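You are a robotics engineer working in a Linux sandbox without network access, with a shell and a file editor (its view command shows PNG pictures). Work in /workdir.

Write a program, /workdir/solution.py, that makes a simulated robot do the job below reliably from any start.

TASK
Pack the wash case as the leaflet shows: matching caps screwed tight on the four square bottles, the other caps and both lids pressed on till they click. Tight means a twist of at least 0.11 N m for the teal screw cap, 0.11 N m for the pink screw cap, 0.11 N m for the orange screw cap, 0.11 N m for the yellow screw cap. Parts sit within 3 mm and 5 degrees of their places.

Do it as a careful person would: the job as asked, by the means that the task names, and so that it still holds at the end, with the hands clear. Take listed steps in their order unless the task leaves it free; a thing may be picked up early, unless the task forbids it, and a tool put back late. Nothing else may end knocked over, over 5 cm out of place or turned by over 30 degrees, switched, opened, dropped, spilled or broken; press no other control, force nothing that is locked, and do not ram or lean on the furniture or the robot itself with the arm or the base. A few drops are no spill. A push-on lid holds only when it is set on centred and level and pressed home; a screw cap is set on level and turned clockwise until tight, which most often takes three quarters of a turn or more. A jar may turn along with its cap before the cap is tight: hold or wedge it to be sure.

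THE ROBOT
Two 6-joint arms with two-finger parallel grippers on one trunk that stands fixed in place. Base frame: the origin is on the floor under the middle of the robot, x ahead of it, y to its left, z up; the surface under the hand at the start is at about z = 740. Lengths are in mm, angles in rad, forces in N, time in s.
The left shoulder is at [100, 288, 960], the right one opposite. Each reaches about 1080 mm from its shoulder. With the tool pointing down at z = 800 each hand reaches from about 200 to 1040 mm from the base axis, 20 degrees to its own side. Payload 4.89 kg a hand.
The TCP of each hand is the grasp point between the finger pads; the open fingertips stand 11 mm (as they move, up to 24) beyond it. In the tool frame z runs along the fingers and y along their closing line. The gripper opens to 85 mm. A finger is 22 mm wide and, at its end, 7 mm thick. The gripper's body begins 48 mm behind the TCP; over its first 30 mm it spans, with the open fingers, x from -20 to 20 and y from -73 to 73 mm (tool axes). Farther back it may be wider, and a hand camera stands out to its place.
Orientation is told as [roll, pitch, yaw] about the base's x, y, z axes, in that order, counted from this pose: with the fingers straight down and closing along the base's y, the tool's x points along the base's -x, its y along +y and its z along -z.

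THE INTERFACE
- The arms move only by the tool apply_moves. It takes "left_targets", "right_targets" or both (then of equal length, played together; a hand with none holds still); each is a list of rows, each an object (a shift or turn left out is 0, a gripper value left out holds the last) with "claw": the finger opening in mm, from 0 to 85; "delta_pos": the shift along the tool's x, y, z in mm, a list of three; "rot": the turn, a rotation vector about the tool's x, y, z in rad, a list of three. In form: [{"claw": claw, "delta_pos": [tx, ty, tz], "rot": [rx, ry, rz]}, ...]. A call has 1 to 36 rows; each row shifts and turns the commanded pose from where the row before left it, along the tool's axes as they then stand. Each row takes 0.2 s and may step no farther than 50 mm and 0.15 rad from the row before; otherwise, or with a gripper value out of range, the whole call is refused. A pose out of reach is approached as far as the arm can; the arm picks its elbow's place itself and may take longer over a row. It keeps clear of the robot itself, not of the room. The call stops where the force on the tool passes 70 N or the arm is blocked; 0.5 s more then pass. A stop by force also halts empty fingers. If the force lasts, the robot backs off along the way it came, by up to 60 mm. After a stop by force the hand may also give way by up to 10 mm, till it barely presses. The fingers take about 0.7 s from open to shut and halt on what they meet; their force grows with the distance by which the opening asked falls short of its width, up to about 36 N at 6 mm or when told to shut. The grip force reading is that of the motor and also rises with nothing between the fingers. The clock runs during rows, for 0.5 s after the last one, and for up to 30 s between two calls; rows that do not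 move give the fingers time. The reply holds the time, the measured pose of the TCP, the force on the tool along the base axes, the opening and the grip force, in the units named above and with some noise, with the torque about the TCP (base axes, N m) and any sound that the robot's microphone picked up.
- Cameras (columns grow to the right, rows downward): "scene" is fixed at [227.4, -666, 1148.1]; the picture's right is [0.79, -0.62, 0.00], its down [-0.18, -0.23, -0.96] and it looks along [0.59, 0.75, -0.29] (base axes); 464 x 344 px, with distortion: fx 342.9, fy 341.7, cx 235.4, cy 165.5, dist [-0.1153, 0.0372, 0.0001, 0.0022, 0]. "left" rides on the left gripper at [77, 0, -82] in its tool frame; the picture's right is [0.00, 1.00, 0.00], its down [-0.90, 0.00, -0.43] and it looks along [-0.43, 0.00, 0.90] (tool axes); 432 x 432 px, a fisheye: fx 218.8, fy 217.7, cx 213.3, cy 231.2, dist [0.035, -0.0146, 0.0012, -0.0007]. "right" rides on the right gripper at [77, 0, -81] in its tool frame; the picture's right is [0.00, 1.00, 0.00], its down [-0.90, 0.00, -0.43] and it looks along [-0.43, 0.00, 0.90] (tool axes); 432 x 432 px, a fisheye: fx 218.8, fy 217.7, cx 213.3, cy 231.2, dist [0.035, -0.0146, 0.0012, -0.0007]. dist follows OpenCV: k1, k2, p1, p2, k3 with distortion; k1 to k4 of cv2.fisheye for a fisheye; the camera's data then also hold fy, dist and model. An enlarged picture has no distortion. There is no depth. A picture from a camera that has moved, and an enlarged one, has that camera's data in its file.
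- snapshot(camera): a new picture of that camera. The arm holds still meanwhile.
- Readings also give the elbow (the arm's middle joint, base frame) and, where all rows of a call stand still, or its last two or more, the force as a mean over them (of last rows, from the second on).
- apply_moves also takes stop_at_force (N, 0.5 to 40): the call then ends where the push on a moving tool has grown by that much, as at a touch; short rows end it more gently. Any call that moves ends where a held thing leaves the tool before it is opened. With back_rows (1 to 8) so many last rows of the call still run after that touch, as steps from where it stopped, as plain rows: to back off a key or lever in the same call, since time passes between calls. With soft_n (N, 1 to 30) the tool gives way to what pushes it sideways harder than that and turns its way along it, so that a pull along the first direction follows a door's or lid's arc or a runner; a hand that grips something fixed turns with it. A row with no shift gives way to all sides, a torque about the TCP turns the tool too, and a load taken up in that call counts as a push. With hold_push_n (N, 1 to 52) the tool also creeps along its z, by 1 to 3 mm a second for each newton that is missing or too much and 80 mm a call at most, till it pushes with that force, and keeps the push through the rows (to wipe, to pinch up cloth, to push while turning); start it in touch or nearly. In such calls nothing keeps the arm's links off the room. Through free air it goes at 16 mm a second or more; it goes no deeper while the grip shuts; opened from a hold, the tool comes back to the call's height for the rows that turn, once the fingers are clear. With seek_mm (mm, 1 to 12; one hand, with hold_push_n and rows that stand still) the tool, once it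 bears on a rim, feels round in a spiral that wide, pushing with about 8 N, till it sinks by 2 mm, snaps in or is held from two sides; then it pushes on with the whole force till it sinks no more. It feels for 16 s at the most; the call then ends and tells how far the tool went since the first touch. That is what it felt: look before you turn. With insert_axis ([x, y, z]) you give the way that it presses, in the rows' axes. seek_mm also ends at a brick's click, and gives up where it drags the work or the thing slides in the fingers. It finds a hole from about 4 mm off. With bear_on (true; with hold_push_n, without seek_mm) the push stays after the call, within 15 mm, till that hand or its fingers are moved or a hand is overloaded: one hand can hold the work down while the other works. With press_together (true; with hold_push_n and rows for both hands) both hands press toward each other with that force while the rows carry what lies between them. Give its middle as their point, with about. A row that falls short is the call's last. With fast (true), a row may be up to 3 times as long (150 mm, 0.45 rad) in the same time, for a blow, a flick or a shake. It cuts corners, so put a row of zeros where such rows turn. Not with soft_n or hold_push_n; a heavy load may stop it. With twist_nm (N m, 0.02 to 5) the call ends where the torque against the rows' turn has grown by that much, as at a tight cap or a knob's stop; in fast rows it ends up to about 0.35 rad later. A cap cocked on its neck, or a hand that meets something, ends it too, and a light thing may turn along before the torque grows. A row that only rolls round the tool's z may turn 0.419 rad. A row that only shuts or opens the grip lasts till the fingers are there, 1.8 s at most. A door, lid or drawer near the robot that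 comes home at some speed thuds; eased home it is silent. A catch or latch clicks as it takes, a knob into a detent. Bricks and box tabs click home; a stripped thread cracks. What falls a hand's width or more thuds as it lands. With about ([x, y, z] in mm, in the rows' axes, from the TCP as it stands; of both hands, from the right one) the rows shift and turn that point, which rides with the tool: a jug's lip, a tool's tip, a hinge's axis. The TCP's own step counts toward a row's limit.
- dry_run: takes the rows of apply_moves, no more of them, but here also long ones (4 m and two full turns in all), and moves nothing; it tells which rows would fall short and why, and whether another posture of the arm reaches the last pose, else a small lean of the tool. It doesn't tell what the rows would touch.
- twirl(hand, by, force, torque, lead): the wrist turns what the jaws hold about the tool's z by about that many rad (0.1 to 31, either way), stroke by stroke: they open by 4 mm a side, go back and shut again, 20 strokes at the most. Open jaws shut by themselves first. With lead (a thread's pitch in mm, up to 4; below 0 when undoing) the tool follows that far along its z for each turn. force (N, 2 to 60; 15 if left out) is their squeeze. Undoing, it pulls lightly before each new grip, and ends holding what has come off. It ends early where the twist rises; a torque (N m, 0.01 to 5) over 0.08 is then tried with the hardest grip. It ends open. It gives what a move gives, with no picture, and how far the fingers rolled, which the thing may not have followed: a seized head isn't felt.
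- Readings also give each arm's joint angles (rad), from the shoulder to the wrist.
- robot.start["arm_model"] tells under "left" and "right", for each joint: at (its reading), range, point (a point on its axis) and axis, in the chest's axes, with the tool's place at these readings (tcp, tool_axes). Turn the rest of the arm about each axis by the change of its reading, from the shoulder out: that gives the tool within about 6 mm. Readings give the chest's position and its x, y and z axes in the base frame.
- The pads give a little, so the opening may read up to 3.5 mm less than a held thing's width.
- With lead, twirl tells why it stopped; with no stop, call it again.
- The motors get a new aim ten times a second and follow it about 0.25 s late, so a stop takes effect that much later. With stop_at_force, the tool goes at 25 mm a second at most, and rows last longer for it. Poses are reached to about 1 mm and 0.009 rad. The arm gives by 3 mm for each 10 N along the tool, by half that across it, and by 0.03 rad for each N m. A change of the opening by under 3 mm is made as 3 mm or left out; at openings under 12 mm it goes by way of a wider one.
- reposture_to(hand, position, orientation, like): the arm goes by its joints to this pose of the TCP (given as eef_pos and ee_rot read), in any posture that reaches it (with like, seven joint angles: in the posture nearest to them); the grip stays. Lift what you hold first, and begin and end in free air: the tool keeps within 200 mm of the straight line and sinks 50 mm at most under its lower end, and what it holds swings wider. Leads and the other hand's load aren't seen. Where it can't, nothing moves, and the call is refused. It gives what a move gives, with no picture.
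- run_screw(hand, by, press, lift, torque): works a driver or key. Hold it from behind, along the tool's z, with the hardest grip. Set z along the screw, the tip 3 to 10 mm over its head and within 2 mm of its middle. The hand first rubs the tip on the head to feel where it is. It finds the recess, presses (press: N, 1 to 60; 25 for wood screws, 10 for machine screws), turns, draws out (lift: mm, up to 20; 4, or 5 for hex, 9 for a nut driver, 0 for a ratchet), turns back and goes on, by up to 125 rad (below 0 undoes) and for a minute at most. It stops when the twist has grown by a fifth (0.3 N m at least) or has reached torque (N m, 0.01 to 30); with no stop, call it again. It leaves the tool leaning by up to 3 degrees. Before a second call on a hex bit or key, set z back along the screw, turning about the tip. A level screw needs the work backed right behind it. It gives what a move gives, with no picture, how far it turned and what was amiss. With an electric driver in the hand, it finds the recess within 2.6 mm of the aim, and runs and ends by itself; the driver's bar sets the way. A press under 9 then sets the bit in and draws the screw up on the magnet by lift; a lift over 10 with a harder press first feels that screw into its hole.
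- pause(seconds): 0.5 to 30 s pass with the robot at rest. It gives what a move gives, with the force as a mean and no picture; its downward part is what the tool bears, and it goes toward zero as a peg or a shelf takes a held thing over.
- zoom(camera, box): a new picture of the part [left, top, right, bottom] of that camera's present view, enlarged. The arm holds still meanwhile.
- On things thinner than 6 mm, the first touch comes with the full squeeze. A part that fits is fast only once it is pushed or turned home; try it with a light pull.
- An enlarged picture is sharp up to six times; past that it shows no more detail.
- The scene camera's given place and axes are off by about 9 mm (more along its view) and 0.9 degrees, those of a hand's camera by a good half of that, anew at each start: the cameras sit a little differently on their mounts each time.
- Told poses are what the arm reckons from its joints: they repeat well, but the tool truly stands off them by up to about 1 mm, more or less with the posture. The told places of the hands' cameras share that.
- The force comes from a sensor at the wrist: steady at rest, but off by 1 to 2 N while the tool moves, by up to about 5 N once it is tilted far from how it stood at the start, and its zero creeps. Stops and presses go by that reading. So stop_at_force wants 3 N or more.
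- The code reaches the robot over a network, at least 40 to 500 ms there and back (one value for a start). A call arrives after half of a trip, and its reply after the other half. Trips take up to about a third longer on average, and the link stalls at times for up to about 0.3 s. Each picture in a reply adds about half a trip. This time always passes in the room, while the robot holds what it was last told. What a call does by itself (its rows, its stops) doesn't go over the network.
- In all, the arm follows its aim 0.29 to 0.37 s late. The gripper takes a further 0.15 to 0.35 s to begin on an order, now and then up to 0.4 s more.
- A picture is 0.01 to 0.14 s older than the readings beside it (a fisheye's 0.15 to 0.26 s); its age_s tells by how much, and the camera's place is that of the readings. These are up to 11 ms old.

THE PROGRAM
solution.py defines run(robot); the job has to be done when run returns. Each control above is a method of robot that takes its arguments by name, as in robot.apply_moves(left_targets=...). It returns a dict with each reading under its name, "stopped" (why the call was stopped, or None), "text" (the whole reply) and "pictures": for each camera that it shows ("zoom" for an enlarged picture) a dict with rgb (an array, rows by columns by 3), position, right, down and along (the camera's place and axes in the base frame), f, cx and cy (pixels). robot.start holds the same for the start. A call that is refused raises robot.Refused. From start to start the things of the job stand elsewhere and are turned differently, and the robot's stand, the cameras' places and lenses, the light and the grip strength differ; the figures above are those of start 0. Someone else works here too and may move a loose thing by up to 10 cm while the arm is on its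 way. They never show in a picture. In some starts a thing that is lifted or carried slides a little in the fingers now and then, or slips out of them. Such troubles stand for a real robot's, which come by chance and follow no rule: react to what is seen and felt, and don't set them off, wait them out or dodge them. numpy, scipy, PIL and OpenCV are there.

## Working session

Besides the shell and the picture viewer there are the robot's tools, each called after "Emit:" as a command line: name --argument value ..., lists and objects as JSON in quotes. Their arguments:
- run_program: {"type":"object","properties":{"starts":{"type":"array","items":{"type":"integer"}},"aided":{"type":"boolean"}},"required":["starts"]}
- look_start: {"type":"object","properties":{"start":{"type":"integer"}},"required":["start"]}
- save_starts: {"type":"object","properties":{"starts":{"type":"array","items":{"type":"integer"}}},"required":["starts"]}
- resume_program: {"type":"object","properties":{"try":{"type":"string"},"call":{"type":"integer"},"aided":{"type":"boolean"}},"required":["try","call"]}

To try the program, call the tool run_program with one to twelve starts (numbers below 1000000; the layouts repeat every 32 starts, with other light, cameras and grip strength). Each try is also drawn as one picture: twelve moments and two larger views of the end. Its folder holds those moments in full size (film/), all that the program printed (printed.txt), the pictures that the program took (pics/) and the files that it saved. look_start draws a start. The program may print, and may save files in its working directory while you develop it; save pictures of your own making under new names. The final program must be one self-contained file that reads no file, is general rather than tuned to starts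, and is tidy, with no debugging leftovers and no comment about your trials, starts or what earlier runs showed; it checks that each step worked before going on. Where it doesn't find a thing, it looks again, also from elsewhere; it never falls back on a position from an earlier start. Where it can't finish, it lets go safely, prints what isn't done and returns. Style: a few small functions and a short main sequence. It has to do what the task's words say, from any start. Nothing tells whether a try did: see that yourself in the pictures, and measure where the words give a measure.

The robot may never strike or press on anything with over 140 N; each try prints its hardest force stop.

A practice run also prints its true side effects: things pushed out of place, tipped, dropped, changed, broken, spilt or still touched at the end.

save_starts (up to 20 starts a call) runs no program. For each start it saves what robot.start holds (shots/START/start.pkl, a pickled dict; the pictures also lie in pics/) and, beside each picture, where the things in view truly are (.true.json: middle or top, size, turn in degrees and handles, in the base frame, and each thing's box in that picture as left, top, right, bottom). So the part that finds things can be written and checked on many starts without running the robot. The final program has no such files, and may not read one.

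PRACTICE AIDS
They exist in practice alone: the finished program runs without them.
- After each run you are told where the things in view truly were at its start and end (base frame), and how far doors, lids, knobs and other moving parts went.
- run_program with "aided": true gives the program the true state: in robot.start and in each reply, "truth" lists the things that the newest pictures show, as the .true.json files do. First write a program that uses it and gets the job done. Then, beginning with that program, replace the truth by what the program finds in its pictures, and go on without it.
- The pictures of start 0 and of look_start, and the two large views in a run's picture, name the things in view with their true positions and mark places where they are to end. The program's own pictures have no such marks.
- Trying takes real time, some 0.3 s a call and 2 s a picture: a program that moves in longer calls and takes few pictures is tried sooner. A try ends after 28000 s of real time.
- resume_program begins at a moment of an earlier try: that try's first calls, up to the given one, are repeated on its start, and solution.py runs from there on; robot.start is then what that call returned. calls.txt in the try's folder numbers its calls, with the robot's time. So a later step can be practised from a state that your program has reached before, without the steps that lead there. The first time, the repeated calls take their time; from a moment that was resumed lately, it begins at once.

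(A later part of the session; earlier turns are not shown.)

View /workdir/v/a.png

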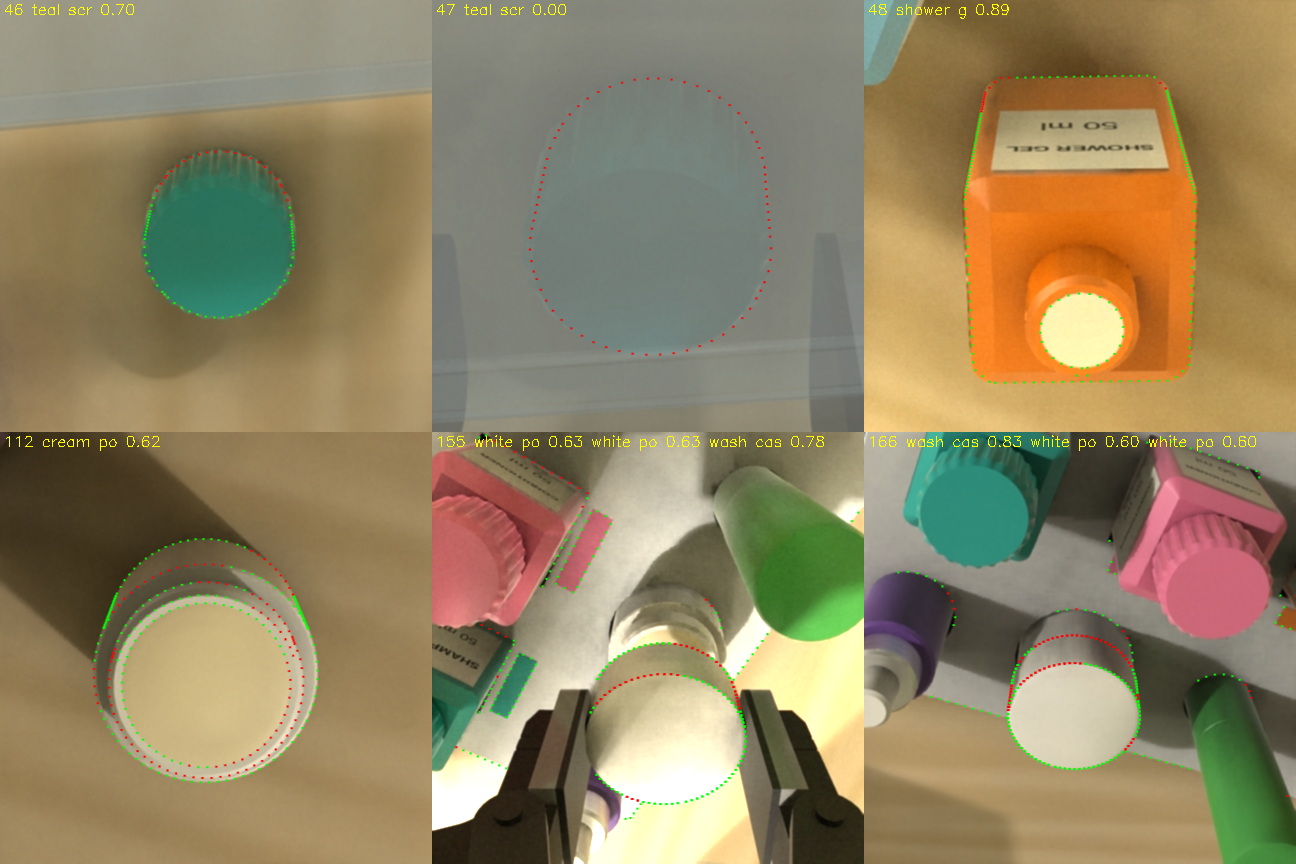

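```bash
cd /workdir && ls && wc -l src/*.py && cat build.sh && cat src/a_shapes.py
```

```text
__pycache__
ba.py
ba2.py
build.sh
col.py
dims.py
dims2.py
dims3.py
e1.py
e2.py
e3.py
e4.py
e5.py
e6.py
e7.py
e8.py
fake.py
grid.py
kin0.py
lib.py
m26.npy
m26r.npy
mont.py
pics
runs
shots
show.py
showlog.py
solution.py
src
start0
t1.py
t10.py
t11.py
t12.py
t13.py
t14.py
t15.py
t16.py
t17.py
t18.py
t19.py
t2.py
t20.py
t21.py
t22.py
t23.py
t24.py
t25.py
t3.py
t4.py
t5.py
t6.py
t7.py
t8.py
t9.py
tab.py
truth.py
v
vis0.py
xlib.py
  293 src/a_shapes.py
  287 src/b_vision.py
  169 src/c_plan.py
   85 src/d_arm.py
  173 src/e_scene.py
  127 src/f_looks.py
  275 src/g_work.py
   77 src/y_debug.py
 1486 total
#!/bin/sh
# ./build.sh -> dev build with logging; ./build.sh final -> plain program
cd /workdir
if [ "$1" = final ]; then cat src/[a-g]_*.py > solution.py; else cat src/[a-g]_*.py src/y_debug.py $1 > solution.py; fi
python3 -m py_compile solution.py
"""Packs the wash case in the order of its leaflet.

The hand cameras are calibrated on the case, every thing is found by its colour and shape, and each part
is then picked, checked in the fingers and set home under force guard. Lengths are in mm, angles in rad.
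"""
from contextlib import suppress
from functools import lru_cache
from itertools import product

import cv2
import numpy as np
from numpy.linalg import inv, norm
from scipy.spatial import ConvexHull
from scipy.spatial.transform import Rotation

TABLE = 740.0
FLOOR, FOAM = 6.0, 28.0  # heights of the pockets' floor and of the foam's top over the table
PI = np.pi


class Trouble(Exception):
    """A step did not work."""


# ---------------------------------------------------------------- geometry

def pose(at=(0, 0, 0), yaw=0.0, pitch=0.0, roll=0.0):
    matrix = np.eye(4)
    matrix[:3, :3] = Rotation.from_euler('xyz', [roll, pitch, yaw]).as_matrix()
    matrix[:3, 3] = at
    return matrix


def nudge(step):
    """The pose of a shift and a rotation vector."""
    matrix = pose(step[:3])
    matrix[:3, :3] = Rotation.from_rotvec(step[3:]).as_matrix()
    return matrix


def raised(matrix, by):
    return pose((0, 0, by)) @ matrix


def moved(matrix, points):
    return np.asarray(points, float) @ matrix[:3, :3].T + matrix[:3, 3]


def unit(vectors):
    return vectors / norm(vectors, axis=-1, keepdims=True)


def wrapped(angle):
    return (angle + PI) % (2 * PI) - PI


def lattice(low, high, spacing):
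    """Points that fill a box, no farther apart than spacing."""
    axes = [np.linspace(a, b, int(np.ceil(abs(b - a) / spacing)) + 1) for a, b in zip(low, high)]
    return np.array(list(product(*axes)))


def along(ring, spacing):
    """Evenly spaced points on a closed polygon, and its direction at each."""
    sides = np.roll(ring, -1, 0) - ring
    lengths = norm(sides, axis=1)
    ends = np.cumsum(lengths)
    way = np.arange(spacing / 2, ends[-1], spacing)
    side = np.searchsorted(ends, way)
    direction = unit(sides[side])
    return ring[side] + direction * (way - ends[side] + lengths[side])[:, None], direction


class Piece:
    """A convex solid of one colour."""

    def __init__(self, colour, corners):
        self.colour, self.corners = colour, np.array(corners, float)
        self.planes = np.unique(ConvexHull(self.corners).equations.round(5), axis=0)

    def distance(self, points):
        return (points @ self.planes[:, :3].T + self.planes[:, 3]).max(-1)

    def entry(self, eye, points):
        """The share of the way from eye to each point at which the line enters the piece; inf if never."""
        slope = (points - eye) @ self.planes[:, :3].T + 1e-9
        share = -(eye @ self.planes[:, :3].T + self.planes[:, 3]) / slope
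        enter = np.where(slope < 0, share, 0).max(-1)
        return np.where(enter < np.where(slope > 0, share, np.inf).min(-1), enter, np.inf)

    def outline(self, eye, spacing):
        """Points of the silhouette seen from eye, and its direction (the piece lies to the left)."""
        sight = self.corners - eye
        ahead = unit(sight.mean(0))
        right = unit(np.cross(ahead, np.eye(3)[np.argmin(abs(ahead))]))
        flat = sight @ np.c_[right, np.cross(right, ahead)] / (sight @ ahead)[:, None]
        return along(self.corners[cv2.convexHull(np.float32(1000 * flat), returnPoints=False).ravel()], spacing)

    def rim(self, eye, spacing):
        """The same for the half of an end's rim that is not part of the silhouette."""
        heights = self.corners[:, 2]
        ring = self.corners[heights == heights.max()] if eye[2] > 0 else self.corners[heights == heights.min()][::-1]
        points, directions = along(ring, spacing)
        near = (np.cross(directions, (0, 0, np.sign(eye[2]))) * (eye - points)).sum(1) > 0
        return points[near], directions[near]


def circle(z, radius):
    return [(radius * np.cos(a), radius * np.sin(a), z) for a in np.linspace(0, 2 * PI, 36, endpoint=False)]


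def oblong(z, x, y, cut=0.01):
    quarter = [(x, y - cut), (x - cut, y), (cut - x, y), (-x, y - cut)]
    return [(sign * a, sign * b, z) for sign in (1, -1) for a, b in quarter]


def rod(colour, *levels):
    """A round piece from (z, radius) levels."""
    return Piece(colour, [corner for level in levels for corner in circle(*level)])


def block(colour, *levels):
    """A square piece from (z, half length, half width, corner cut) levels."""
    return Piece(colour, [corner for level in levels for corner in oblong(*level)])


def box(colour, low, high):
    return Piece(colour, list(product(*zip(low, high))))


# ---------------------------------------------------------------- the things of the job

class Thing:
    """Convex pieces that stand on z = 0 of their own frame; the first is the one to look for and to grip."""

    def __init__(self, name, pieces, repeats=1):
        self.name, self.pieces, self.colour = name, pieces, pieces[0].colour
        self.opaque = pieces
        self.repeats = repeats  # how often it looks the same in a full turn; 0 if it is round
        self.corners = np.vstack([piece.corners for piece in pieces])
        self.height = self.corners[:, 2].max()
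        self.middle = (self.corners.min(0) + self.corners.max(0)) / 2
        self.radius = norm(self.corners - self.middle, axis=1).max()
        self.pale = self.colour == 'white' and self.radius < 50
        self.pose = None

    @property
    def centre(self):
        return moved(self.pose, self.middle)

    def distance(self, points):
        local = moved(inv(self.pose), points)
        return np.min([piece.distance(local) for piece in self.pieces], 0)

    def entry(self, eye, points, colour=None):
        back = inv(self.pose)
        eye, points = moved(back, eye), moved(back, points)
        shares = [piece.entry(eye, points) for piece in self.opaque if colour in (None, piece.colour)]
        return np.min(shares + [np.full(len(points), np.inf)], 0)

    def edges(self, eye, spacing):
        """(colour, points, directions) of the outlines seen from eye, all in the thing's own frame.

        White sides take on the colour of the table, so a white part is also known by its rims.
        """
        rims = [piece for piece in self.pieces if piece.colour == 'white'] if self.pale else []
        return ([(piece.colour, *piece.outline(eye, spacing)) for piece in self.pieces if piece.colour]
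                + [(piece.colour, *piece.rim(eye, spacing)) for piece in rims])

    def probes(self, rest):
        """(x, y, z, colour, weight): its colours from above in a pose of rest, and a ring that lacks them."""
        corners, back = moved(rest, self.corners), inv(rest)
        ground = lattice((*corners.min(0)[:2] - 12, 0), (*corners.max(0)[:2] + 12, 0), 4 if self.radius < 200 else 8)
        pieces = [piece for piece in self.pieces if piece.colour]
        tops = np.array([500 * (1 - piece.entry(moved(back, ground + (0, 0, 500)), moved(back, ground)))
                         for piece in pieces])
        inside = np.flatnonzero(np.isfinite(tops.max(0)))
        apart = norm(ground[:, None] - ground[inside], axis=2)
        ring = np.flatnonzero((apart.min(1) > 6) & (apart.min(1) < 13))
        low = moved(rest, self.pieces[0].corners)[:, 2].min() + 8
        probes = []
        for cells, models, weight in (inside, inside, 0.5), (ring, inside[apart[ring].argmin(1)], -0.5):
            for (x, y, _), top in zip(ground[cells], tops[:, models].T):
                probes += [(x, y, top.max() - 2, pieces[top.argmax()].colour, weight / len(cells)),
                           (x, y, top.max() - 2 if self.radius > 200 else low, self.colour, weight / len(cells))]
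        return [(x, y, z, 'pale' if self.pale else colour, weight) for x, y, z, colour, weight in probes]


class Part(Thing):
    """A thing to pack: where it goes in the case, how it is fixed there and how low the fingertips may reach."""

    def __init__(self, name, pieces, repeats, place, fixing, tips, host=None):
        super().__init__(name, pieces, repeats)
        self.place, self.fixing, self.tips, self.host = pose(place), fixing, tips, host
        self.hollow, self.facing_known = host is not None, True
        self.brought = self.fixed = self.packed = False  # carried to the case, made fast there, seen to be right
        self.doubted = []  # places where a close look did not show it


POCKETS = {'teal': (-87, 30, 17.5, 17.5), 'pink': (-29, 30, 17.5, 17.5), 'orange': (29, 30, 17.5, 17.5),
           'yellow': (87, 30, 17.5, 17.5), 'spray': (-98, -32, 14.5), 'pot': (-42, -32, 19.5),
           'brush': (10, -32, 11.5), 'balm': (52, -32, 10), 'soap': (97, -32, 13.5, 21.5)}
BOTTLES = {'teal': 'shampoo', 'pink': 'conditioner', 'orange': 'shower gel', 'yellow': 'lotion'}


class Case(Thing):
    """The case is seen by its foam: the outer edge, the pockets and the colour marks."""

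    def __init__(self):
        super().__init__('wash case', [block('white', (0, 128, 66), (FOAM - 0.1, 128, 66))])
        holes = list(POCKETS.values()) + [(POCKETS[colour][0], 6, 14, 3.5) for colour in BOTTLES]
        self.rings = [np.array(oblong(FOAM, 124, 62))] + [
            np.array((circle if len(size) == 1 else oblong)(FOAM, *size))[::-1] + (x, y, 0) for x, y, *size in holes]

    def edges(self, eye, spacing):
        """The outer edge is left out where the foam's side, of the same white, faces the eye."""
        (points, directions), *holes = (along(ring, 2 * spacing) for ring in self.rings)
        far = (np.cross(directions, (0, 0, 1)) * (eye - points)).sum(1) < 0
        return [('white', *map(np.vstack, zip((points[far], directions[far]), *holes)))]

    def probes(self, rest):
        points = lattice((-136, -72, FOAM), (136, 72, FOAM), 8)
        within = [[cv2.pointPolygonTest(np.float32(ring[:, :2]), tuple(point[:2]), False) > 0 for ring in self.rings]
                  for point in points]
        foam = np.array([inside[0] and not any(inside[1:]) for inside in within])
        return ([(*point, 'white', 1 / foam.sum() if on else -1 / (~foam).sum()) for point, on in zip(points, foam)]
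                + [(POCKETS[colour][0], 6, FOAM, colour, 0.1) for colour in BOTTLES])


def parts_in_order():
    """The parts in the order of the leaflet."""
    def standing(name, pocket, repeats, tips, *pieces):
        return Part(name, pieces, repeats, (*POCKETS[pocket][:2], FLOOR), 'pocket', tips)

    def cap(name, host, seat, fixing, tips, piece):
        return Part(name, [piece], 0, host.place[:3, 3] + (0, 0, seat), fixing, tips, host)

    def bottle(colour):
        body = block(colour, (0, 16.2, 16.2, 2.4), (0.6, 16.8, 16.8, 2.6), (56.2, 16.8, 16.8, 2.6), (60, 12.8, 12.8))
        neck = rod(colour, (60, 7.8), (70.8, 7.8), (72, 6.9))
        return standing(f'{BOTTLES[colour]} bottle', colour, 4, 32, body, neck, rod('white', (72, 5.8), (72.2, 5.8)))

    bottles = [bottle(colour) for colour in BOTTLES]
    screw_caps = [cap(f'{host.colour} screw cap', host, 60, 'screw', 3,
                      rod(host.colour, (0, 12.5), (2, 12.8), (15.8, 12.8), (17.8, 12.1))) for host in bottles]
    brush = standing('toothbrush', 'brush', 0, 26, rod('green', (0, 10), (1, 10.9), (45.5, 10.9), (46.5, 9.8)),
                     rod('green', (46.5, 7.8), (53, 7.8)), rod(None, (53, 5), (90, 5)))
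    pot = standing('cream pot', 'pot', 0, 24, rod('white', (0, 18.2), (1, 19), (35.5, 19)),
                   rod('white', (35.5, 16), (42.4, 16), (43.4, 15.1)), rod('wood', (43.4, 13.8), (43.5, 13.8)))
    spray = standing('spray bottle', 'spray', 0, 30, rod('purple', (0, 13), (1, 13.9), (53, 13.9), (54, 12.8)),
                     rod(None, (54, 10.4), (62, 10.4)), rod('white', (62, 10.4), (63, 9.6)), rod(None, (63, 6), (74.5, 6)))
    soap = standing('soap case', 'soap', 2, 32,
                    block('blue', (0, 11, 19, 1), (2, 12.9, 20.8, 1.8), (55.5, 12.9, 20.8, 1.8), (58, 10.3, 18.2, 0.5)))
    balm = standing('lip balm', 'balm', 0, 35,
                    rod('red', (11.6, 9.4), (60.6, 9.4), (61.6, 8.4)), rod(None, (0, 9.4), (11.6, 9.4)))
    push_caps = [cap('green tube cap', brush, 46, 'snap', 14, rod('green', (0, 11), (48.3, 11))),
                 cap('white pot lid', pot, 36, 'snap', 3, rod('white', (0, 19.5), (14.9, 19.5))),
                 cap('purple spray cap', spray, 54, 'snap', 5, rod('purple', (0, 13.8), (25.5, 13.8)))]
    handle = block('blue', (91.3, 7.7, 38.6, 1), (115, 7.7, 38.6, 1), (116.5, 6.2, 38.2, 0.5))
    lid = Part('clear lid', [handle, block(None, (0, 66, 128), (91.3, 66, 128))], 2, (0, 0, 18), 'snap', 95)
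    lid.place, lid.opaque = lid.place @ pose(yaw=PI / 2), [handle]
    return bottles + screw_caps + [brush, pot, spray, soap, balm] + push_caps + [lid]


def leaflet():
    """It leans back at 60 degrees from its foot line; only its lower half is looked for."""
    def sheet(colour, length):
        return Piece(colour, [(0.5 * up + thick, y, 0.866 * up)
                              for up in (0, length) for y in (-210, 210) for thick in (0, 3)])
    return Thing('leaflet', [sheet('white', 150), sheet(None, 297)])


def fingertip(opening):
    """How far the fingertips stand beyond the TCP."""
    return np.sqrt(57.15 ** 2 - (opening / 2 - 4.9) ** 2) - 32.3


def gripper_boxes(opening):
    """The pads, fingers, knuckles, links and palm as (low, high) corners in the tool's frame."""
    half, tip = opening / 2, fingertip(opening)
    finger = [((-11, half, tip - 38), (11, half + 7, tip)),
              ((-8, half + 7, tip - 38), (8, half + 13, tip - 6)),
              ((-14, half + 2, tip - 46), (14, half + 16, tip - 38)),
              ((-14, half + 2, tip - 58), (14, half + 32, tip - 44)),
              ((-20, 10, -85), (20, max(half + 30, 66), tip - 58))]
    both = [(np.multiply(low, (1, side, 1)), np.multiply(high, (1, side, 1)))
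            for low, high in finger for side in (1, -1)]
    return both + [((-20, -24, -85), (20, 24, -48))]


@lru_cache(None)
def gripper_pieces(opening):
    return [box(None, low, high) for low, high in gripper_boxes(opening)]
```

```bash
cd /workdir && cat src/b_vision.py src/c_plan.py
```

```text
# ---------------------------------------------------------------- seeing

# log(red / green) and log(blue / green) of each colour, less those of the table's wood
HUES = {'wood': (0, 0), 'white': (-0.1, 0.22), 'teal': (-1.05, 0.2), 'pink': (0.5, 0.48), 'orange': (0.44, -0.72),
        'yellow': (0.03, -0.9), 'purple': (0.2, 0.88), 'green': (-0.6, -0.42), 'red': (0.8, 0.0),
        'blue': (-0.38, 0.46)}
CHANNEL = {colour: index for index, colour in enumerate([*HUES, 'pale'])}
MOUNT_SLACK = (3, 3, 6, 0.006, 0.006, 0.006)


def hue(rgb):
    logs = np.log(rgb + 2)
    return np.stack([logs[..., 0] - logs[..., 1], logs[..., 2] - logs[..., 1], logs[..., 1]], -1)


class Camera:
    """What is learnt about a hand's camera: its mounting error, and how the table's wood looks to it."""

    def __init__(self):
        self.mount, self.wood, self.calibrated = np.eye(4), np.zeros(3), False

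    def likeness(self, rgb):
        """How much each pixel is of each colour of HUES, from 0 to 1."""
        seen = np.float32(hue(rgb) - self.wood)
        hues = np.float32(list(HUES.values()))
        fit = (seen[..., :2] @ hues.T - (hues ** 2).sum(1) / 2) / 0.01
        odds = np.exp(fit - fit.max(-1, keepdims=True))
        shares = odds / odds.sum(-1, keepdims=True)
        shares[..., CHANNEL['white']] *= np.clip((seen[..., 2] + 1.3) / 0.5, 0, 1)
        return shares

    def might_be(self, colour, rgb):
        """The same for one colour, but lenient: in the shade colours fade and take on the table's."""
        if colour in ('white', 'wood'):
            shares = self.likeness(rgb)
            return 0.6 * shares[..., :2].sum(-1) + 0.4 * shares[..., CHANNEL[colour]]
        seen, full = (hue(rgb) - self.wood)[..., :2], np.array(HUES[colour])
        strength, agreement = seen @ full / (full @ full), unit(seen + 1e-9) @ unit(full)
        return np.clip(5 * strength - 1.5, 0, 1) * np.clip(10 * agreement - 8, 0, 1)


class View:
    """A picture, with the camera that took it and the gripper as it stood."""

    def __init__(self, picture, camera, tool, opening):
        self.picture, self.camera = picture, camera
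        self.rgb = cv2.GaussianBlur(np.float32(picture['rgb']), (0, 0), 0.8)
        self.told = told_pose(picture)
        self.opening = round(opening)
        self.gripper = Thing('gripper', gripper_pieces(self.opening))
        self.gripper.pose = tool

    @property
    def pose(self):
        return self.told @ self.camera.mount

    @property
    def eye(self):
        return self.pose[:3, 3]

    def project(self, points):
        return pixels(self.picture, moved(inv(self.pose), points))

    def shows(self, points, margin=3):
        spots, size = self.project(points), len(self.rgb)
        inside = (spots.min(-1) > margin) & (spots.max(-1) < size - 1 - margin)
        if self.picture.get('model') == 'fisheye':
            inside &= norm(spots - (self.picture['cx'], self.picture['cy']), axis=-1) < 0.55 * size
        return inside

    def sample(self, points, image=None):
        """The image (the picture if none is given) at a two-dimensional array of points in space."""
        spots = np.float32(self.project(points))
        return cv2.remap(self.rgb if image is None else image, spots, None, cv2.INTER_LINEAR)

    def colours(self):
        """The likeness to each colour, and how much paler each white or wooden pixel is than its surroundings."""
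        shares = self.camera.likeness(self.rgb)
        change = hue(self.rgb) - hue(np.float32(cv2.medianBlur(np.uint8(self.rgb), 71)))
        pale = np.clip(change @ np.float32([-2, 4, 2]) - 0.2, 0, 1) * shares[..., :2].sum(-1)
        return np.dstack([shares, pale])

    def unmasked(self):
        """1 for the pixels of a whole picture that show the room, 0 for the gripper and the lens's rim."""
        size = len(self.rgb)
        mask = np.zeros((size, size), np.uint8)
        cv2.circle(mask, (int(self.picture['cx']), int(self.picture['cy'])), int(0.55 * size), 1, -1)
        for low, high in gripper_boxes(self.opening):
            spots = self.project(moved(self.gripper.pose, lattice(low, high, 8)))
            cv2.fillConvexPoly(mask, cv2.convexHull(np.int32(spots)), 0)
        return np.float32(cv2.erode(mask, np.ones((7, 7), np.uint8)))


def told_pose(picture):
    told = pose(picture['position'])
    told[:3, :3] = Rotation.from_matrix(np.c_[picture['right'], picture['down'], picture['along']]).as_matrix()
    return told


def pixels(picture, local):
    """Where points, given in the camera's own axes, lie in a picture."""
    if picture.get('model') == 'fisheye':
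        off = np.hypot(local[..., 0], local[..., 1]) + 1e-9
        angle = np.minimum(np.arctan2(off, local[..., 2]), 1.5)
        scale = angle * np.polyval([*picture['dist'][::-1], 1], angle ** 2) / off
    else:
        scale = 1 / np.maximum(local[..., 2], 1)
    focal = picture['f'], picture.get('fy', picture['f'])
    return local[..., :2] * scale[..., None] * focal + (picture['cx'], picture['cy'])


def learn_wood(views):
    """The middle colour of the table in the given pictures of one camera."""
    ground = lattice((450, -300, TABLE), (880, 520, TABLE), 10)[None]
    seen = [hue(view.sample(ground))[view.sample(ground, view.unmasked()) > 0.99] for view in views]
    views[0].camera.wood = np.median(np.vstack(seen), 0)


class TopView:
    """Maps of the colours at each height over the table, as the mean of several whole pictures."""
    CELL, LAYER = 4, 6

    def __init__(self, views):
        self.views, self.maps = views, {}
        self.xs, self.ys = np.arange(300, 1240, self.CELL), np.arange(-560, 680, self.CELL)
        self.masks = [view.unmasked() for view in views]
        self.images = [view.colours() for view in views]

    def ground(self, z):
        return np.stack(np.broadcast_arrays(self.xs[:, None], self.ys, TABLE + z), -1)

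    def at(self, z):
        layer = round(z / self.LAYER)
        if layer not in self.maps:
            points, total, weights = self.ground(layer * self.LAYER), 0, 0.02
            for view, mask, image in zip(self.views, self.masks, self.images):
                weight = np.float32(view.sample(points, mask) * unit(view.eye - points)[..., 2] ** 3)[..., None]
                total, weights = total + weight * view.sample(points, image), weights + weight
            self.maps[layer] = total / weights
        return self.maps[layer]

    def match(self, probes, yaw):
        """How well the probes fit at each cell when they are turned by yaw."""
        kernels, cos, sin = {}, np.cos(yaw), np.sin(yaw)
        half = int(max(np.hypot(x, y) for x, y, *_ in probes) / self.CELL) + 1
        for x, y, z, colour, weight in probes:
            kernel = kernels.setdefault((round(z / self.LAYER), colour), np.zeros((2 * half + 1,) * 2, np.float32))
            kernel[half + round((x * cos - y * sin) / self.CELL), half + round((x * sin + y * cos) / self.CELL)] += weight
        return sum(cv2.filter2D(self.at(layer * self.LAYER)[..., CHANNEL[colour]], -1, kernel)
                   for (layer, colour), kernel in kernels.items())

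    def rings(self, piece):
        """How well edges of any colour follow the rim of a round piece that stands on each cell."""
        radius, _, z = piece.corners.max(0)
        points, total, weights = cv2.resize(self.ground(z), None, fx=2, fy=2), 0, 0.02
        for view, mask in zip(self.views, self.masks):
            image = hue(view.sample(points)) * np.float32((1, 1, 0.4))
            twice = ((cv2.Sobel(image, -1, 0, 1) + 1j * cv2.Sobel(image, -1, 1, 0)) ** 2).sum(-1)
            weight = view.sample(points, mask) * unit(view.eye - points)[..., 2] ** 3
            total, weights = total + weight * twice / (abs(twice) + 0.01), weights + weight
        spots = np.arange(-12, 13) * self.CELL / 2
        spots = spots[:, None] + 1j * spots
        kernel, edges = np.exp(2j * np.angle(spots) - (abs(spots) - radius) ** 2 / 2), total / weights
        score = cv2.filter2D(edges.real, -1, kernel.real) + cv2.filter2D(edges.imag, -1, kernel.imag)
        return score.reshape(len(self.xs), 2, -1, 2).max((1, 3)) / abs(kernel).sum()

    def candidates(self, thing, rest, yaws, prior):
        """The scores and poses of the thing's best fits in a pose of rest, best first; prior adds to each cell's."""
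        probes = thing.probes(rest)
        scores = np.array([self.match(probes, yaw) + prior for yaw in yaws])
        if thing.pale and rest[2, 2] > 0.9:
            scores += np.mean([self.rings(piece) for piece in thing.pieces], 0) - 0.3
        while scores.max() > 0.1:
            turn, row, column = np.unravel_index(scores.argmax(), scores.shape)
            yield scores.max(), pose((self.xs[row], self.ys[column], TABLE), yaws[turn]) @ rest
            scores[:, max(row - 6, 0):row + 7, max(column - 6, 0):column + 7] = -1

    def footprint(self, things, margin):
        """The cells that lie under the things or within margin of them."""
        cells = np.zeros((len(self.xs), len(self.ys)), np.uint8)
        for thing in things:
            spots = (moved(thing.pose, thing.corners)[:, 1::-1] - (self.ys[0], self.xs[0])) / self.CELL
            cv2.fillConvexPoly(cells, cv2.convexHull(np.int32(spots.round())), 1)
        return cv2.distanceTransform(1 - cells, cv2.DIST_L2, 3) <= margin / self.CELL

    def tabletop(self):
        """The cells that have wood around them."""
        return cv2.GaussianBlur(self.at(0)[..., CHANNEL['wood']], (0, 0), 7) > 0.2


def table_edge(views):
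    """The y of the table's left edge, or None if the pictures show none; and how far they show the table."""
    ys = np.arange(540, 820)
    points = np.stack(np.broadcast_arrays(np.arange(480, 880, 4)[:, None], ys, TABLE), -1)
    seen = np.vstack([view.sample(points, view.unmasked()) > 0.99 for view in views])
    hues = np.ma.array(np.vstack([hue(view.sample(points)) for view in views]), mask=~np.dstack([seen] * 3))
    shown = seen[:, 8:].sum(0) > 25
    change = norm(np.ma.median(hues[:, 8:] - hues[:, :-8], 0).filled(0) * (1, 1, 0.4), axis=1) * shown
    return (ys[np.argmax(change > 0.12) + 8] if change.max() > 0.12 else None), ys[shown.sum()]


def visible_edges(view, thing, others):
    """The thing's outlines that the view should show, as (colour, points, directions) in the base frame."""
    eye = view.eye
    spacing = max(1.5, 3 * norm(thing.centre - eye) / view.picture['f'])
    near = [other for other in others
            if norm(np.cross(other.centre - eye, unit(thing.centre - eye))) < other.radius + 1.5 * thing.radius]
    for colour, points, directions in thing.edges(moved(inv(thing.pose), eye), spacing):
        points, directions = moved(thing.pose, points), directions @ thing.pose[:3, :3].T
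        beside = points + unit(np.cross(points - eye, directions))
        seen = view.shows(points)
        if not isinstance(thing, Case):
            seen &= thing.entry(eye, beside) > 0.99
        for other in near + [view.gripper]:
            seen &= np.minimum(other.entry(eye, beside), other.entry(eye, 2 * points - beside)) > 0.995
        for other in near + [thing] if colour != 'white' else []:
            seen &= np.isinf(other.entry(eye, beside, colour))  # no edge shows against the same colour
        if seen.any():
            yield colour, points[seen], directions[seen]


def nearest_edges(view, colour, points, directions, reach):
    """How far outward of each point the picture shows an edge with that colour inside, and how clearly."""
    outward = unit(np.cross(points - view.eye, directions))
    pixel = norm(points.mean(0) - view.eye) / view.picture['f']
    step = max(reach / 12, pixel / 2, 0.12)
    offsets = np.arange(-20, 21) * step
    lines = points[:, None] + offsets[:, None] * outward[:, None]
    profile = np.mean([view.sample(lines + side * max(1.5 * pixel, 0.5) * directions[:, None]) for side in (-1, 0, 1)], 0)
    means = sum(profile[:, i:i + 38] for i in range(4)) / 4
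    deep, inner, outer, offsets = means[:, :30], means[:, 3:33], means[:, 7:37], offsets[7:37] - step / 2
    contrast = norm((hue(inner) - hue(outer)) * (1, 1, 0.4), axis=-1)
    clarity = np.minimum(contrast, 0.8) ** 0.5 * contrast ** 0.25 * view.camera.might_be(colour, deep)
    peak = (clarity * np.exp(-(offsets / max(reach, 2 * pixel)) ** 2 / 2)).argmax(1)
    rows = np.arange(len(points))
    rise = ((inner - outer) * (inner - outer)[rows, peak][:, None]).sum(-1)
    rise *= abs(np.arange(30) - peak[:, None]) <= 4
    rise = np.maximum(rise - rise.max(1, keepdims=True) / 2, 1e-9)
    return outward, rise @ offsets / rise.sum(1), np.clip(clarity[rows, peak] / 0.15 - 0.5, 0, 1), pixel


def slopes(frame, points, normals):
    """How points move along their normals with a small shift and turn in the axes of frame."""
    points, normals = moved(inv(frame), points), normals @ frame[:3, :3]
    return np.c_[normals, np.cross(points, normals)]


def fit(thing, views, slack, others=(), reach=5.0, axes=np.eye(4), calibrate=False):
    """Moves the thing's pose onto its edges in the views and returns the share of its outline that is seen there.

    slack: how far it may be off, as three shifts and three turns about its centre along the given axes.
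    With calibrate, the camera's mounting error is fitted too.
    """
    frame = axes.copy()
    frame[:3, 3] = thing.centre
    start, mount, error, share = inv(frame) @ thing.pose, views[0].camera.mount, np.zeros(12), 0.0
    spread = np.r_[slack, np.multiply(MOUNT_SLACK, 1 if calibrate else 1e-6)]
    for reach in np.geomspace(reach, 1, 3 + int(np.log2(reach))):
        rows, misses, weights, hits = [], [], [], []
        for view in views:
            for colour, points, directions in visible_edges(view, thing, others):
                outward, miss, clear, pixel = nearest_edges(view, colour, points, directions, reach)
                rows.append(np.c_[slopes(frame, points, outward), -slopes(view.pose, points, outward)])
                misses.append(miss)
                weights.append(np.c_[clear / (0.2 + 2 * pixel), np.full(len(miss), max(reach / 3, 0.6 * pixel))])
                hits.append(clear * (abs(miss) < 0.4 + pixel))
        if sum(map(len, misses)) < 12:
            return 0.0
        rows, misses, (weight, scale) = np.vstack(rows) * spread, np.concatenate(misses), np.vstack(weights).T
        step = np.zeros(12)
        for _ in range(4):
            trust = weight ** 2 / (1 + ((misses - rows @ step) / scale) ** 2)
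            step = np.linalg.solve(rows.T * trust @ rows + np.eye(12), rows.T * trust @ misses - error / spread)
        error, share = error + step * spread, np.concatenate(hits).mean()
        thing.pose = frame @ nudge(error[:6]) @ start
        if calibrate:
            views[0].camera.mount = mount @ nudge(error[6:])
    return share


def hollowness(view, cap, z):
    """How much darker than its rim the middle of the cap's end at z is: near 0 for a closed end."""
    radius = cap.corners[:, 0].max()
    rim, middle = np.log(view.sample(moved(cap.pose, [circle(z, radius - 1.4), circle(z, radius - 5)])).sum(-1))
    return np.quantile(rim - middle, 0.75)


# ---------------------------------------------------------------- reach and clearance

DOWN = np.diag([-1.0, 1, -1, 1])  # the tool's axes at zero roll, pitch and yaw
SAFE = TABLE + 120  # nothing but the leaflet stands as high
SIDES = {'left': 1, 'right': -1}
MOST_TILT = 0.92


def posture(side, tools):
    """For poses of a tool: the arm's heading, its stretch, its last joint's angle and points along its wrist."""
    sign, fingers, back = SIDES[side], tools[:, :3, 2], -tools[:, :3, 0]
    shoulder, wrist = np.array([60, 420 * sign, 960]), tools[:, :3, 3] - 242 * fingers
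    x, y, _ = (wrist - shoulder).T
    heading = np.arctan2(y, x) + sign * np.arcsin(134 / np.maximum(np.hypot(x, y), 134))
    across = np.c_[-np.sin(heading), np.cos(heading), 0 * heading]
    link = unit(np.cross(fingers, across))
    bend = wrist - 100 * link + 127 * sign * across
    roll = np.arctan2((np.cross(back, link) * fingers).sum(1), (link * back).sum(1))
    points = ([wrist + way * fingers for way in (-20, 30, 75, 120)] + [wrist - 55 * link]
              + [bend - way * sign * across for way in (-30, 20, 70, 127)]
              + [bend + way * unit(shoulder - bend) for way in (60, 120, 180)])
    return heading, norm(bend - shoulder, axis=1), roll, np.stack(points, 1)


@lru_cache(None)
def hand_spheres(opening):
    """Centres and radii, in the tool's frame, that cover the gripper, its camera and the box behind it."""
    points = np.vstack([lattice(low, high, 11 if index < 4 else 20)
                        for index, (low, high) in enumerate(gripper_boxes(opening))])
    balls = np.array([(81, 0, -99, 22), (52, 0, -116, 10), (-42, 0, -101, 28), (0, 0, -88, 18)])
    return np.vstack([points, balls[:, :3]]), np.r_[np.zeros(len(points)), balls[:, 3]]


def hand_points(tools, opening):
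    return tools[:, None, :3, 3] + hand_spheres(round(opening))[0] @ tools[:, :3, :3].transpose(0, 2, 1)


def clearance(points, radii, things):
    """The least gap, up to 20, between each row of spheres and the things."""
    radii = np.broadcast_to(radii, points.shape[:2])
    gaps = np.full(radii.shape, 20.0)
    for thing in things:
        near = norm(points - thing.centre, axis=-1) < thing.radius + radii + 20
        gaps[near] = np.minimum(gaps[near], thing.distance(points[near]) - radii[near])
    return gaps.min(1)


def room(side, tools, opening, things):
    """The least gap between the things and the hand, wrist and forearm for each pose of the tool."""
    wrist = posture(side, tools)[3]
    radii = np.r_[hand_spheres(round(opening))[1], np.full(wrist.shape[1], 42)]
    return clearance(np.hstack([hand_points(tools, opening), wrist]), radii, things)


def strain(side, tools):
    """How awkward each pose of the tool is for the arm: inf if it is out of reach."""
    _, stretch, roll, _ = posture(side, tools)
    able = (stretch < 808) & (stretch > 260) & (abs(roll) < 2.9) & (SIDES[side] * tools[:, 1, 3] > -260)
    tilt = np.arccos(np.minimum(-tools[:, 2, 2], 1))
    return np.where(able, np.maximum(stretch - 740, 0) / 30 + 0.2 * abs(roll) + 4 * tilt, np.inf)


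def effort(side, tools, opening, things, ground=()):
    """The strain plus a price for nearness to the things; the ground only must not be touched."""
    cost = strain(side, tools)
    able = np.isfinite(cost)
    gap, height = (room(side, tools[able], opening, group) for group in (things, ground))
    cost[able] += np.where((gap > 2) & (height > 0.5), (20 - gap) ** 2 / 60, np.inf)
    return cost


def coordinates(side, tool):
    """x, y, z, yaw, pitch and roll of a tool, with the yaw on the side that the arm's last joint allows."""
    roll, pitch, yaw = Rotation.from_matrix((tool @ DOWN)[:3, :3]).as_euler('xyz')
    heading = posture(side, tool[None])[0][0]
    return np.r_[tool[:3, 3], heading + wrapped(yaw - heading), pitch, roll]


def between(side, start, goal, shift=45, turn=0.13):
    """Poses of a tool from start to goal, in steps no longer than shift and turn."""
    start, goal = coordinates(side, start), coordinates(side, goal)
    way = goal - start
    steps = max(norm(way[:3]) / shift, (norm(way[3:5]) + abs(way[5])) / turn, 1)
    return np.array([pose(point[:3], *point[3:]) @ DOWN for point in np.linspace(start, goal, int(np.ceil(steps)) + 1)])


def at_height(tool, z):
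    return raised(tool, z - tool[2, 3])


def overhead(tool, load=None, least=25):
    """The pose above a tool's at which its fingers, and the points of its load, pass over all on the table."""
    lowest = moved(tool, [(11, 0, 24), (-11, 0, 24)] if load is None else load)[:, 2].min()
    return raised(tool, max(SAFE - lowest, least))


def route(side, start, goal, opening, things, load=None):
    """Waypoints from start to goal: up, across and down; as low and as direct as the things allow."""
    def gaps(tools):
        carried = 20 if load is None else clearance(np.array([moved(tool, load) for tool in tools]), 0, things)
        return np.minimum(room(side, tools, opening, things), carried)

    tightest = min(gaps(np.array([start, goal]))) - 1
    for least, lift, nearer in product((10, tightest), range(0, 200, 20), (0, 100, 250)):
        way = [at_height(end, max(end[2, 3], min(start[2, 3], goal[2, 3]) + lift)) for end in (start, goal)]
        if nearer:
            middle = (coordinates(side, way[0]) + coordinates(side, way[1])) / 2 - (nearer, 0, 0, 0, 0, 0)
            way.insert(1, pose(middle[:3], *middle[3:]) @ DOWN)
        tools = np.vstack([between(side, a, b, 15, 0.1)[1:] for a, b in zip(way, way[1:])])
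        if np.isfinite(strain(side, tools)).all() and min(gaps(tools)) > least:
            return way + [goal]
    raise Trouble('there is no clear way for the arm')


# ---------------------------------------------------------------- choosing grips

def resting(part, up):
    """The part's pose at rest on z = 0 with its middle over the origin and its own direction up pointing up."""
    rest = np.eye(4)
    rest[:3, :3] = Rotation.align_vectors([(0, 0, 1)], [up])[0].as_matrix()
    return pose((*-moved(rest, part.middle)[:2], -moved(rest, part.corners)[:, 2].min())) @ rest


def width(part, grip):
    return np.ptp(part.pieces[0].corners @ grip[:3, 1])


def best_up(grip):
    """The part's direction that is to point up when it is set down from that grip: its own up, else a side."""
    fingers = grip[:3, 2]
    return np.array([0, 0, 1.0]) if -fingers[2] > np.cos(MOST_TILT) else -unit(fingers * (1, 1, 0) + 1e-9)


def grips(part, now):
    """The tool's poses in the frame of a part that rests with its direction now pointing up."""
    body = part.pieces[0].corners
    yaws = np.arange(0, 2 * PI, PI / 2 if part.repeats else PI / 12)
    if abs(now[2]) < 0.95 and not part.repeats:
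        yaws += np.arctan2(now[1], now[0])
    leans = [(pitch, 0) for pitch in np.arange(-12, 12) * PI / 12] + [(0, PI / 2), (0, -PI / 2)] * part.hollow
    for yaw, lean in product(yaws, leans):
        grip = pose((body.min(0) + body.max(0)) / 2, yaw, *lean) @ DOWN
        fingers, closing, up, across = grip[:3, 2], grip[:3, 1], best_up(grip), width(part, grip)
        if min(-fingers @ now, -fingers @ up) < np.cos(MOST_TILT) or abs(closing @ now) > 0.2 or across > 60:
            continue
        grip = grip @ pose((0, 0, 10 - fingertip(across)))
        for direction, spare in (now, 2), (up, part.tips if up[2] > 0.9 else 2):
            tips = moved(grip, [(x, 0, fingertip(across)) for x in (-11, 11)]) @ direction
            grip[:3, 3] += direction * max((part.corners @ direction).min() + spare - tips.min(), 0)
        yield grip


def reaching(side, tools, opening, things, ground, load=None):
    """The effort of going down to each pose of the tool from above."""
    above = np.array([overhead(tool, load) for tool in tools])
    cost = effort(side, tools, opening, things, ground)
    for stage in (tools + above) / 2, above:
        able = np.isfinite(cost)
        cost[able] = np.maximum(cost[able], effort(side, stage[able], opening, things, ground))
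    camera = (tools @ (81, 0, -99, 1))[:, 2] - TABLE
    return np.where(camera > 36, cost + 3 * np.maximum(-tools[:, 2, 0], 0), np.inf)  # the camera is best on top


def turned(target, repeats):
    """The poses that do as well as the target for a part that looks the same so often in a turn."""
    return [pose(target[:3, 3], yaw) @ pose(-target[:3, 3]) @ target
            for yaw in np.linspace(0, 2 * PI, repeats or 24, endpoint=False)]
```

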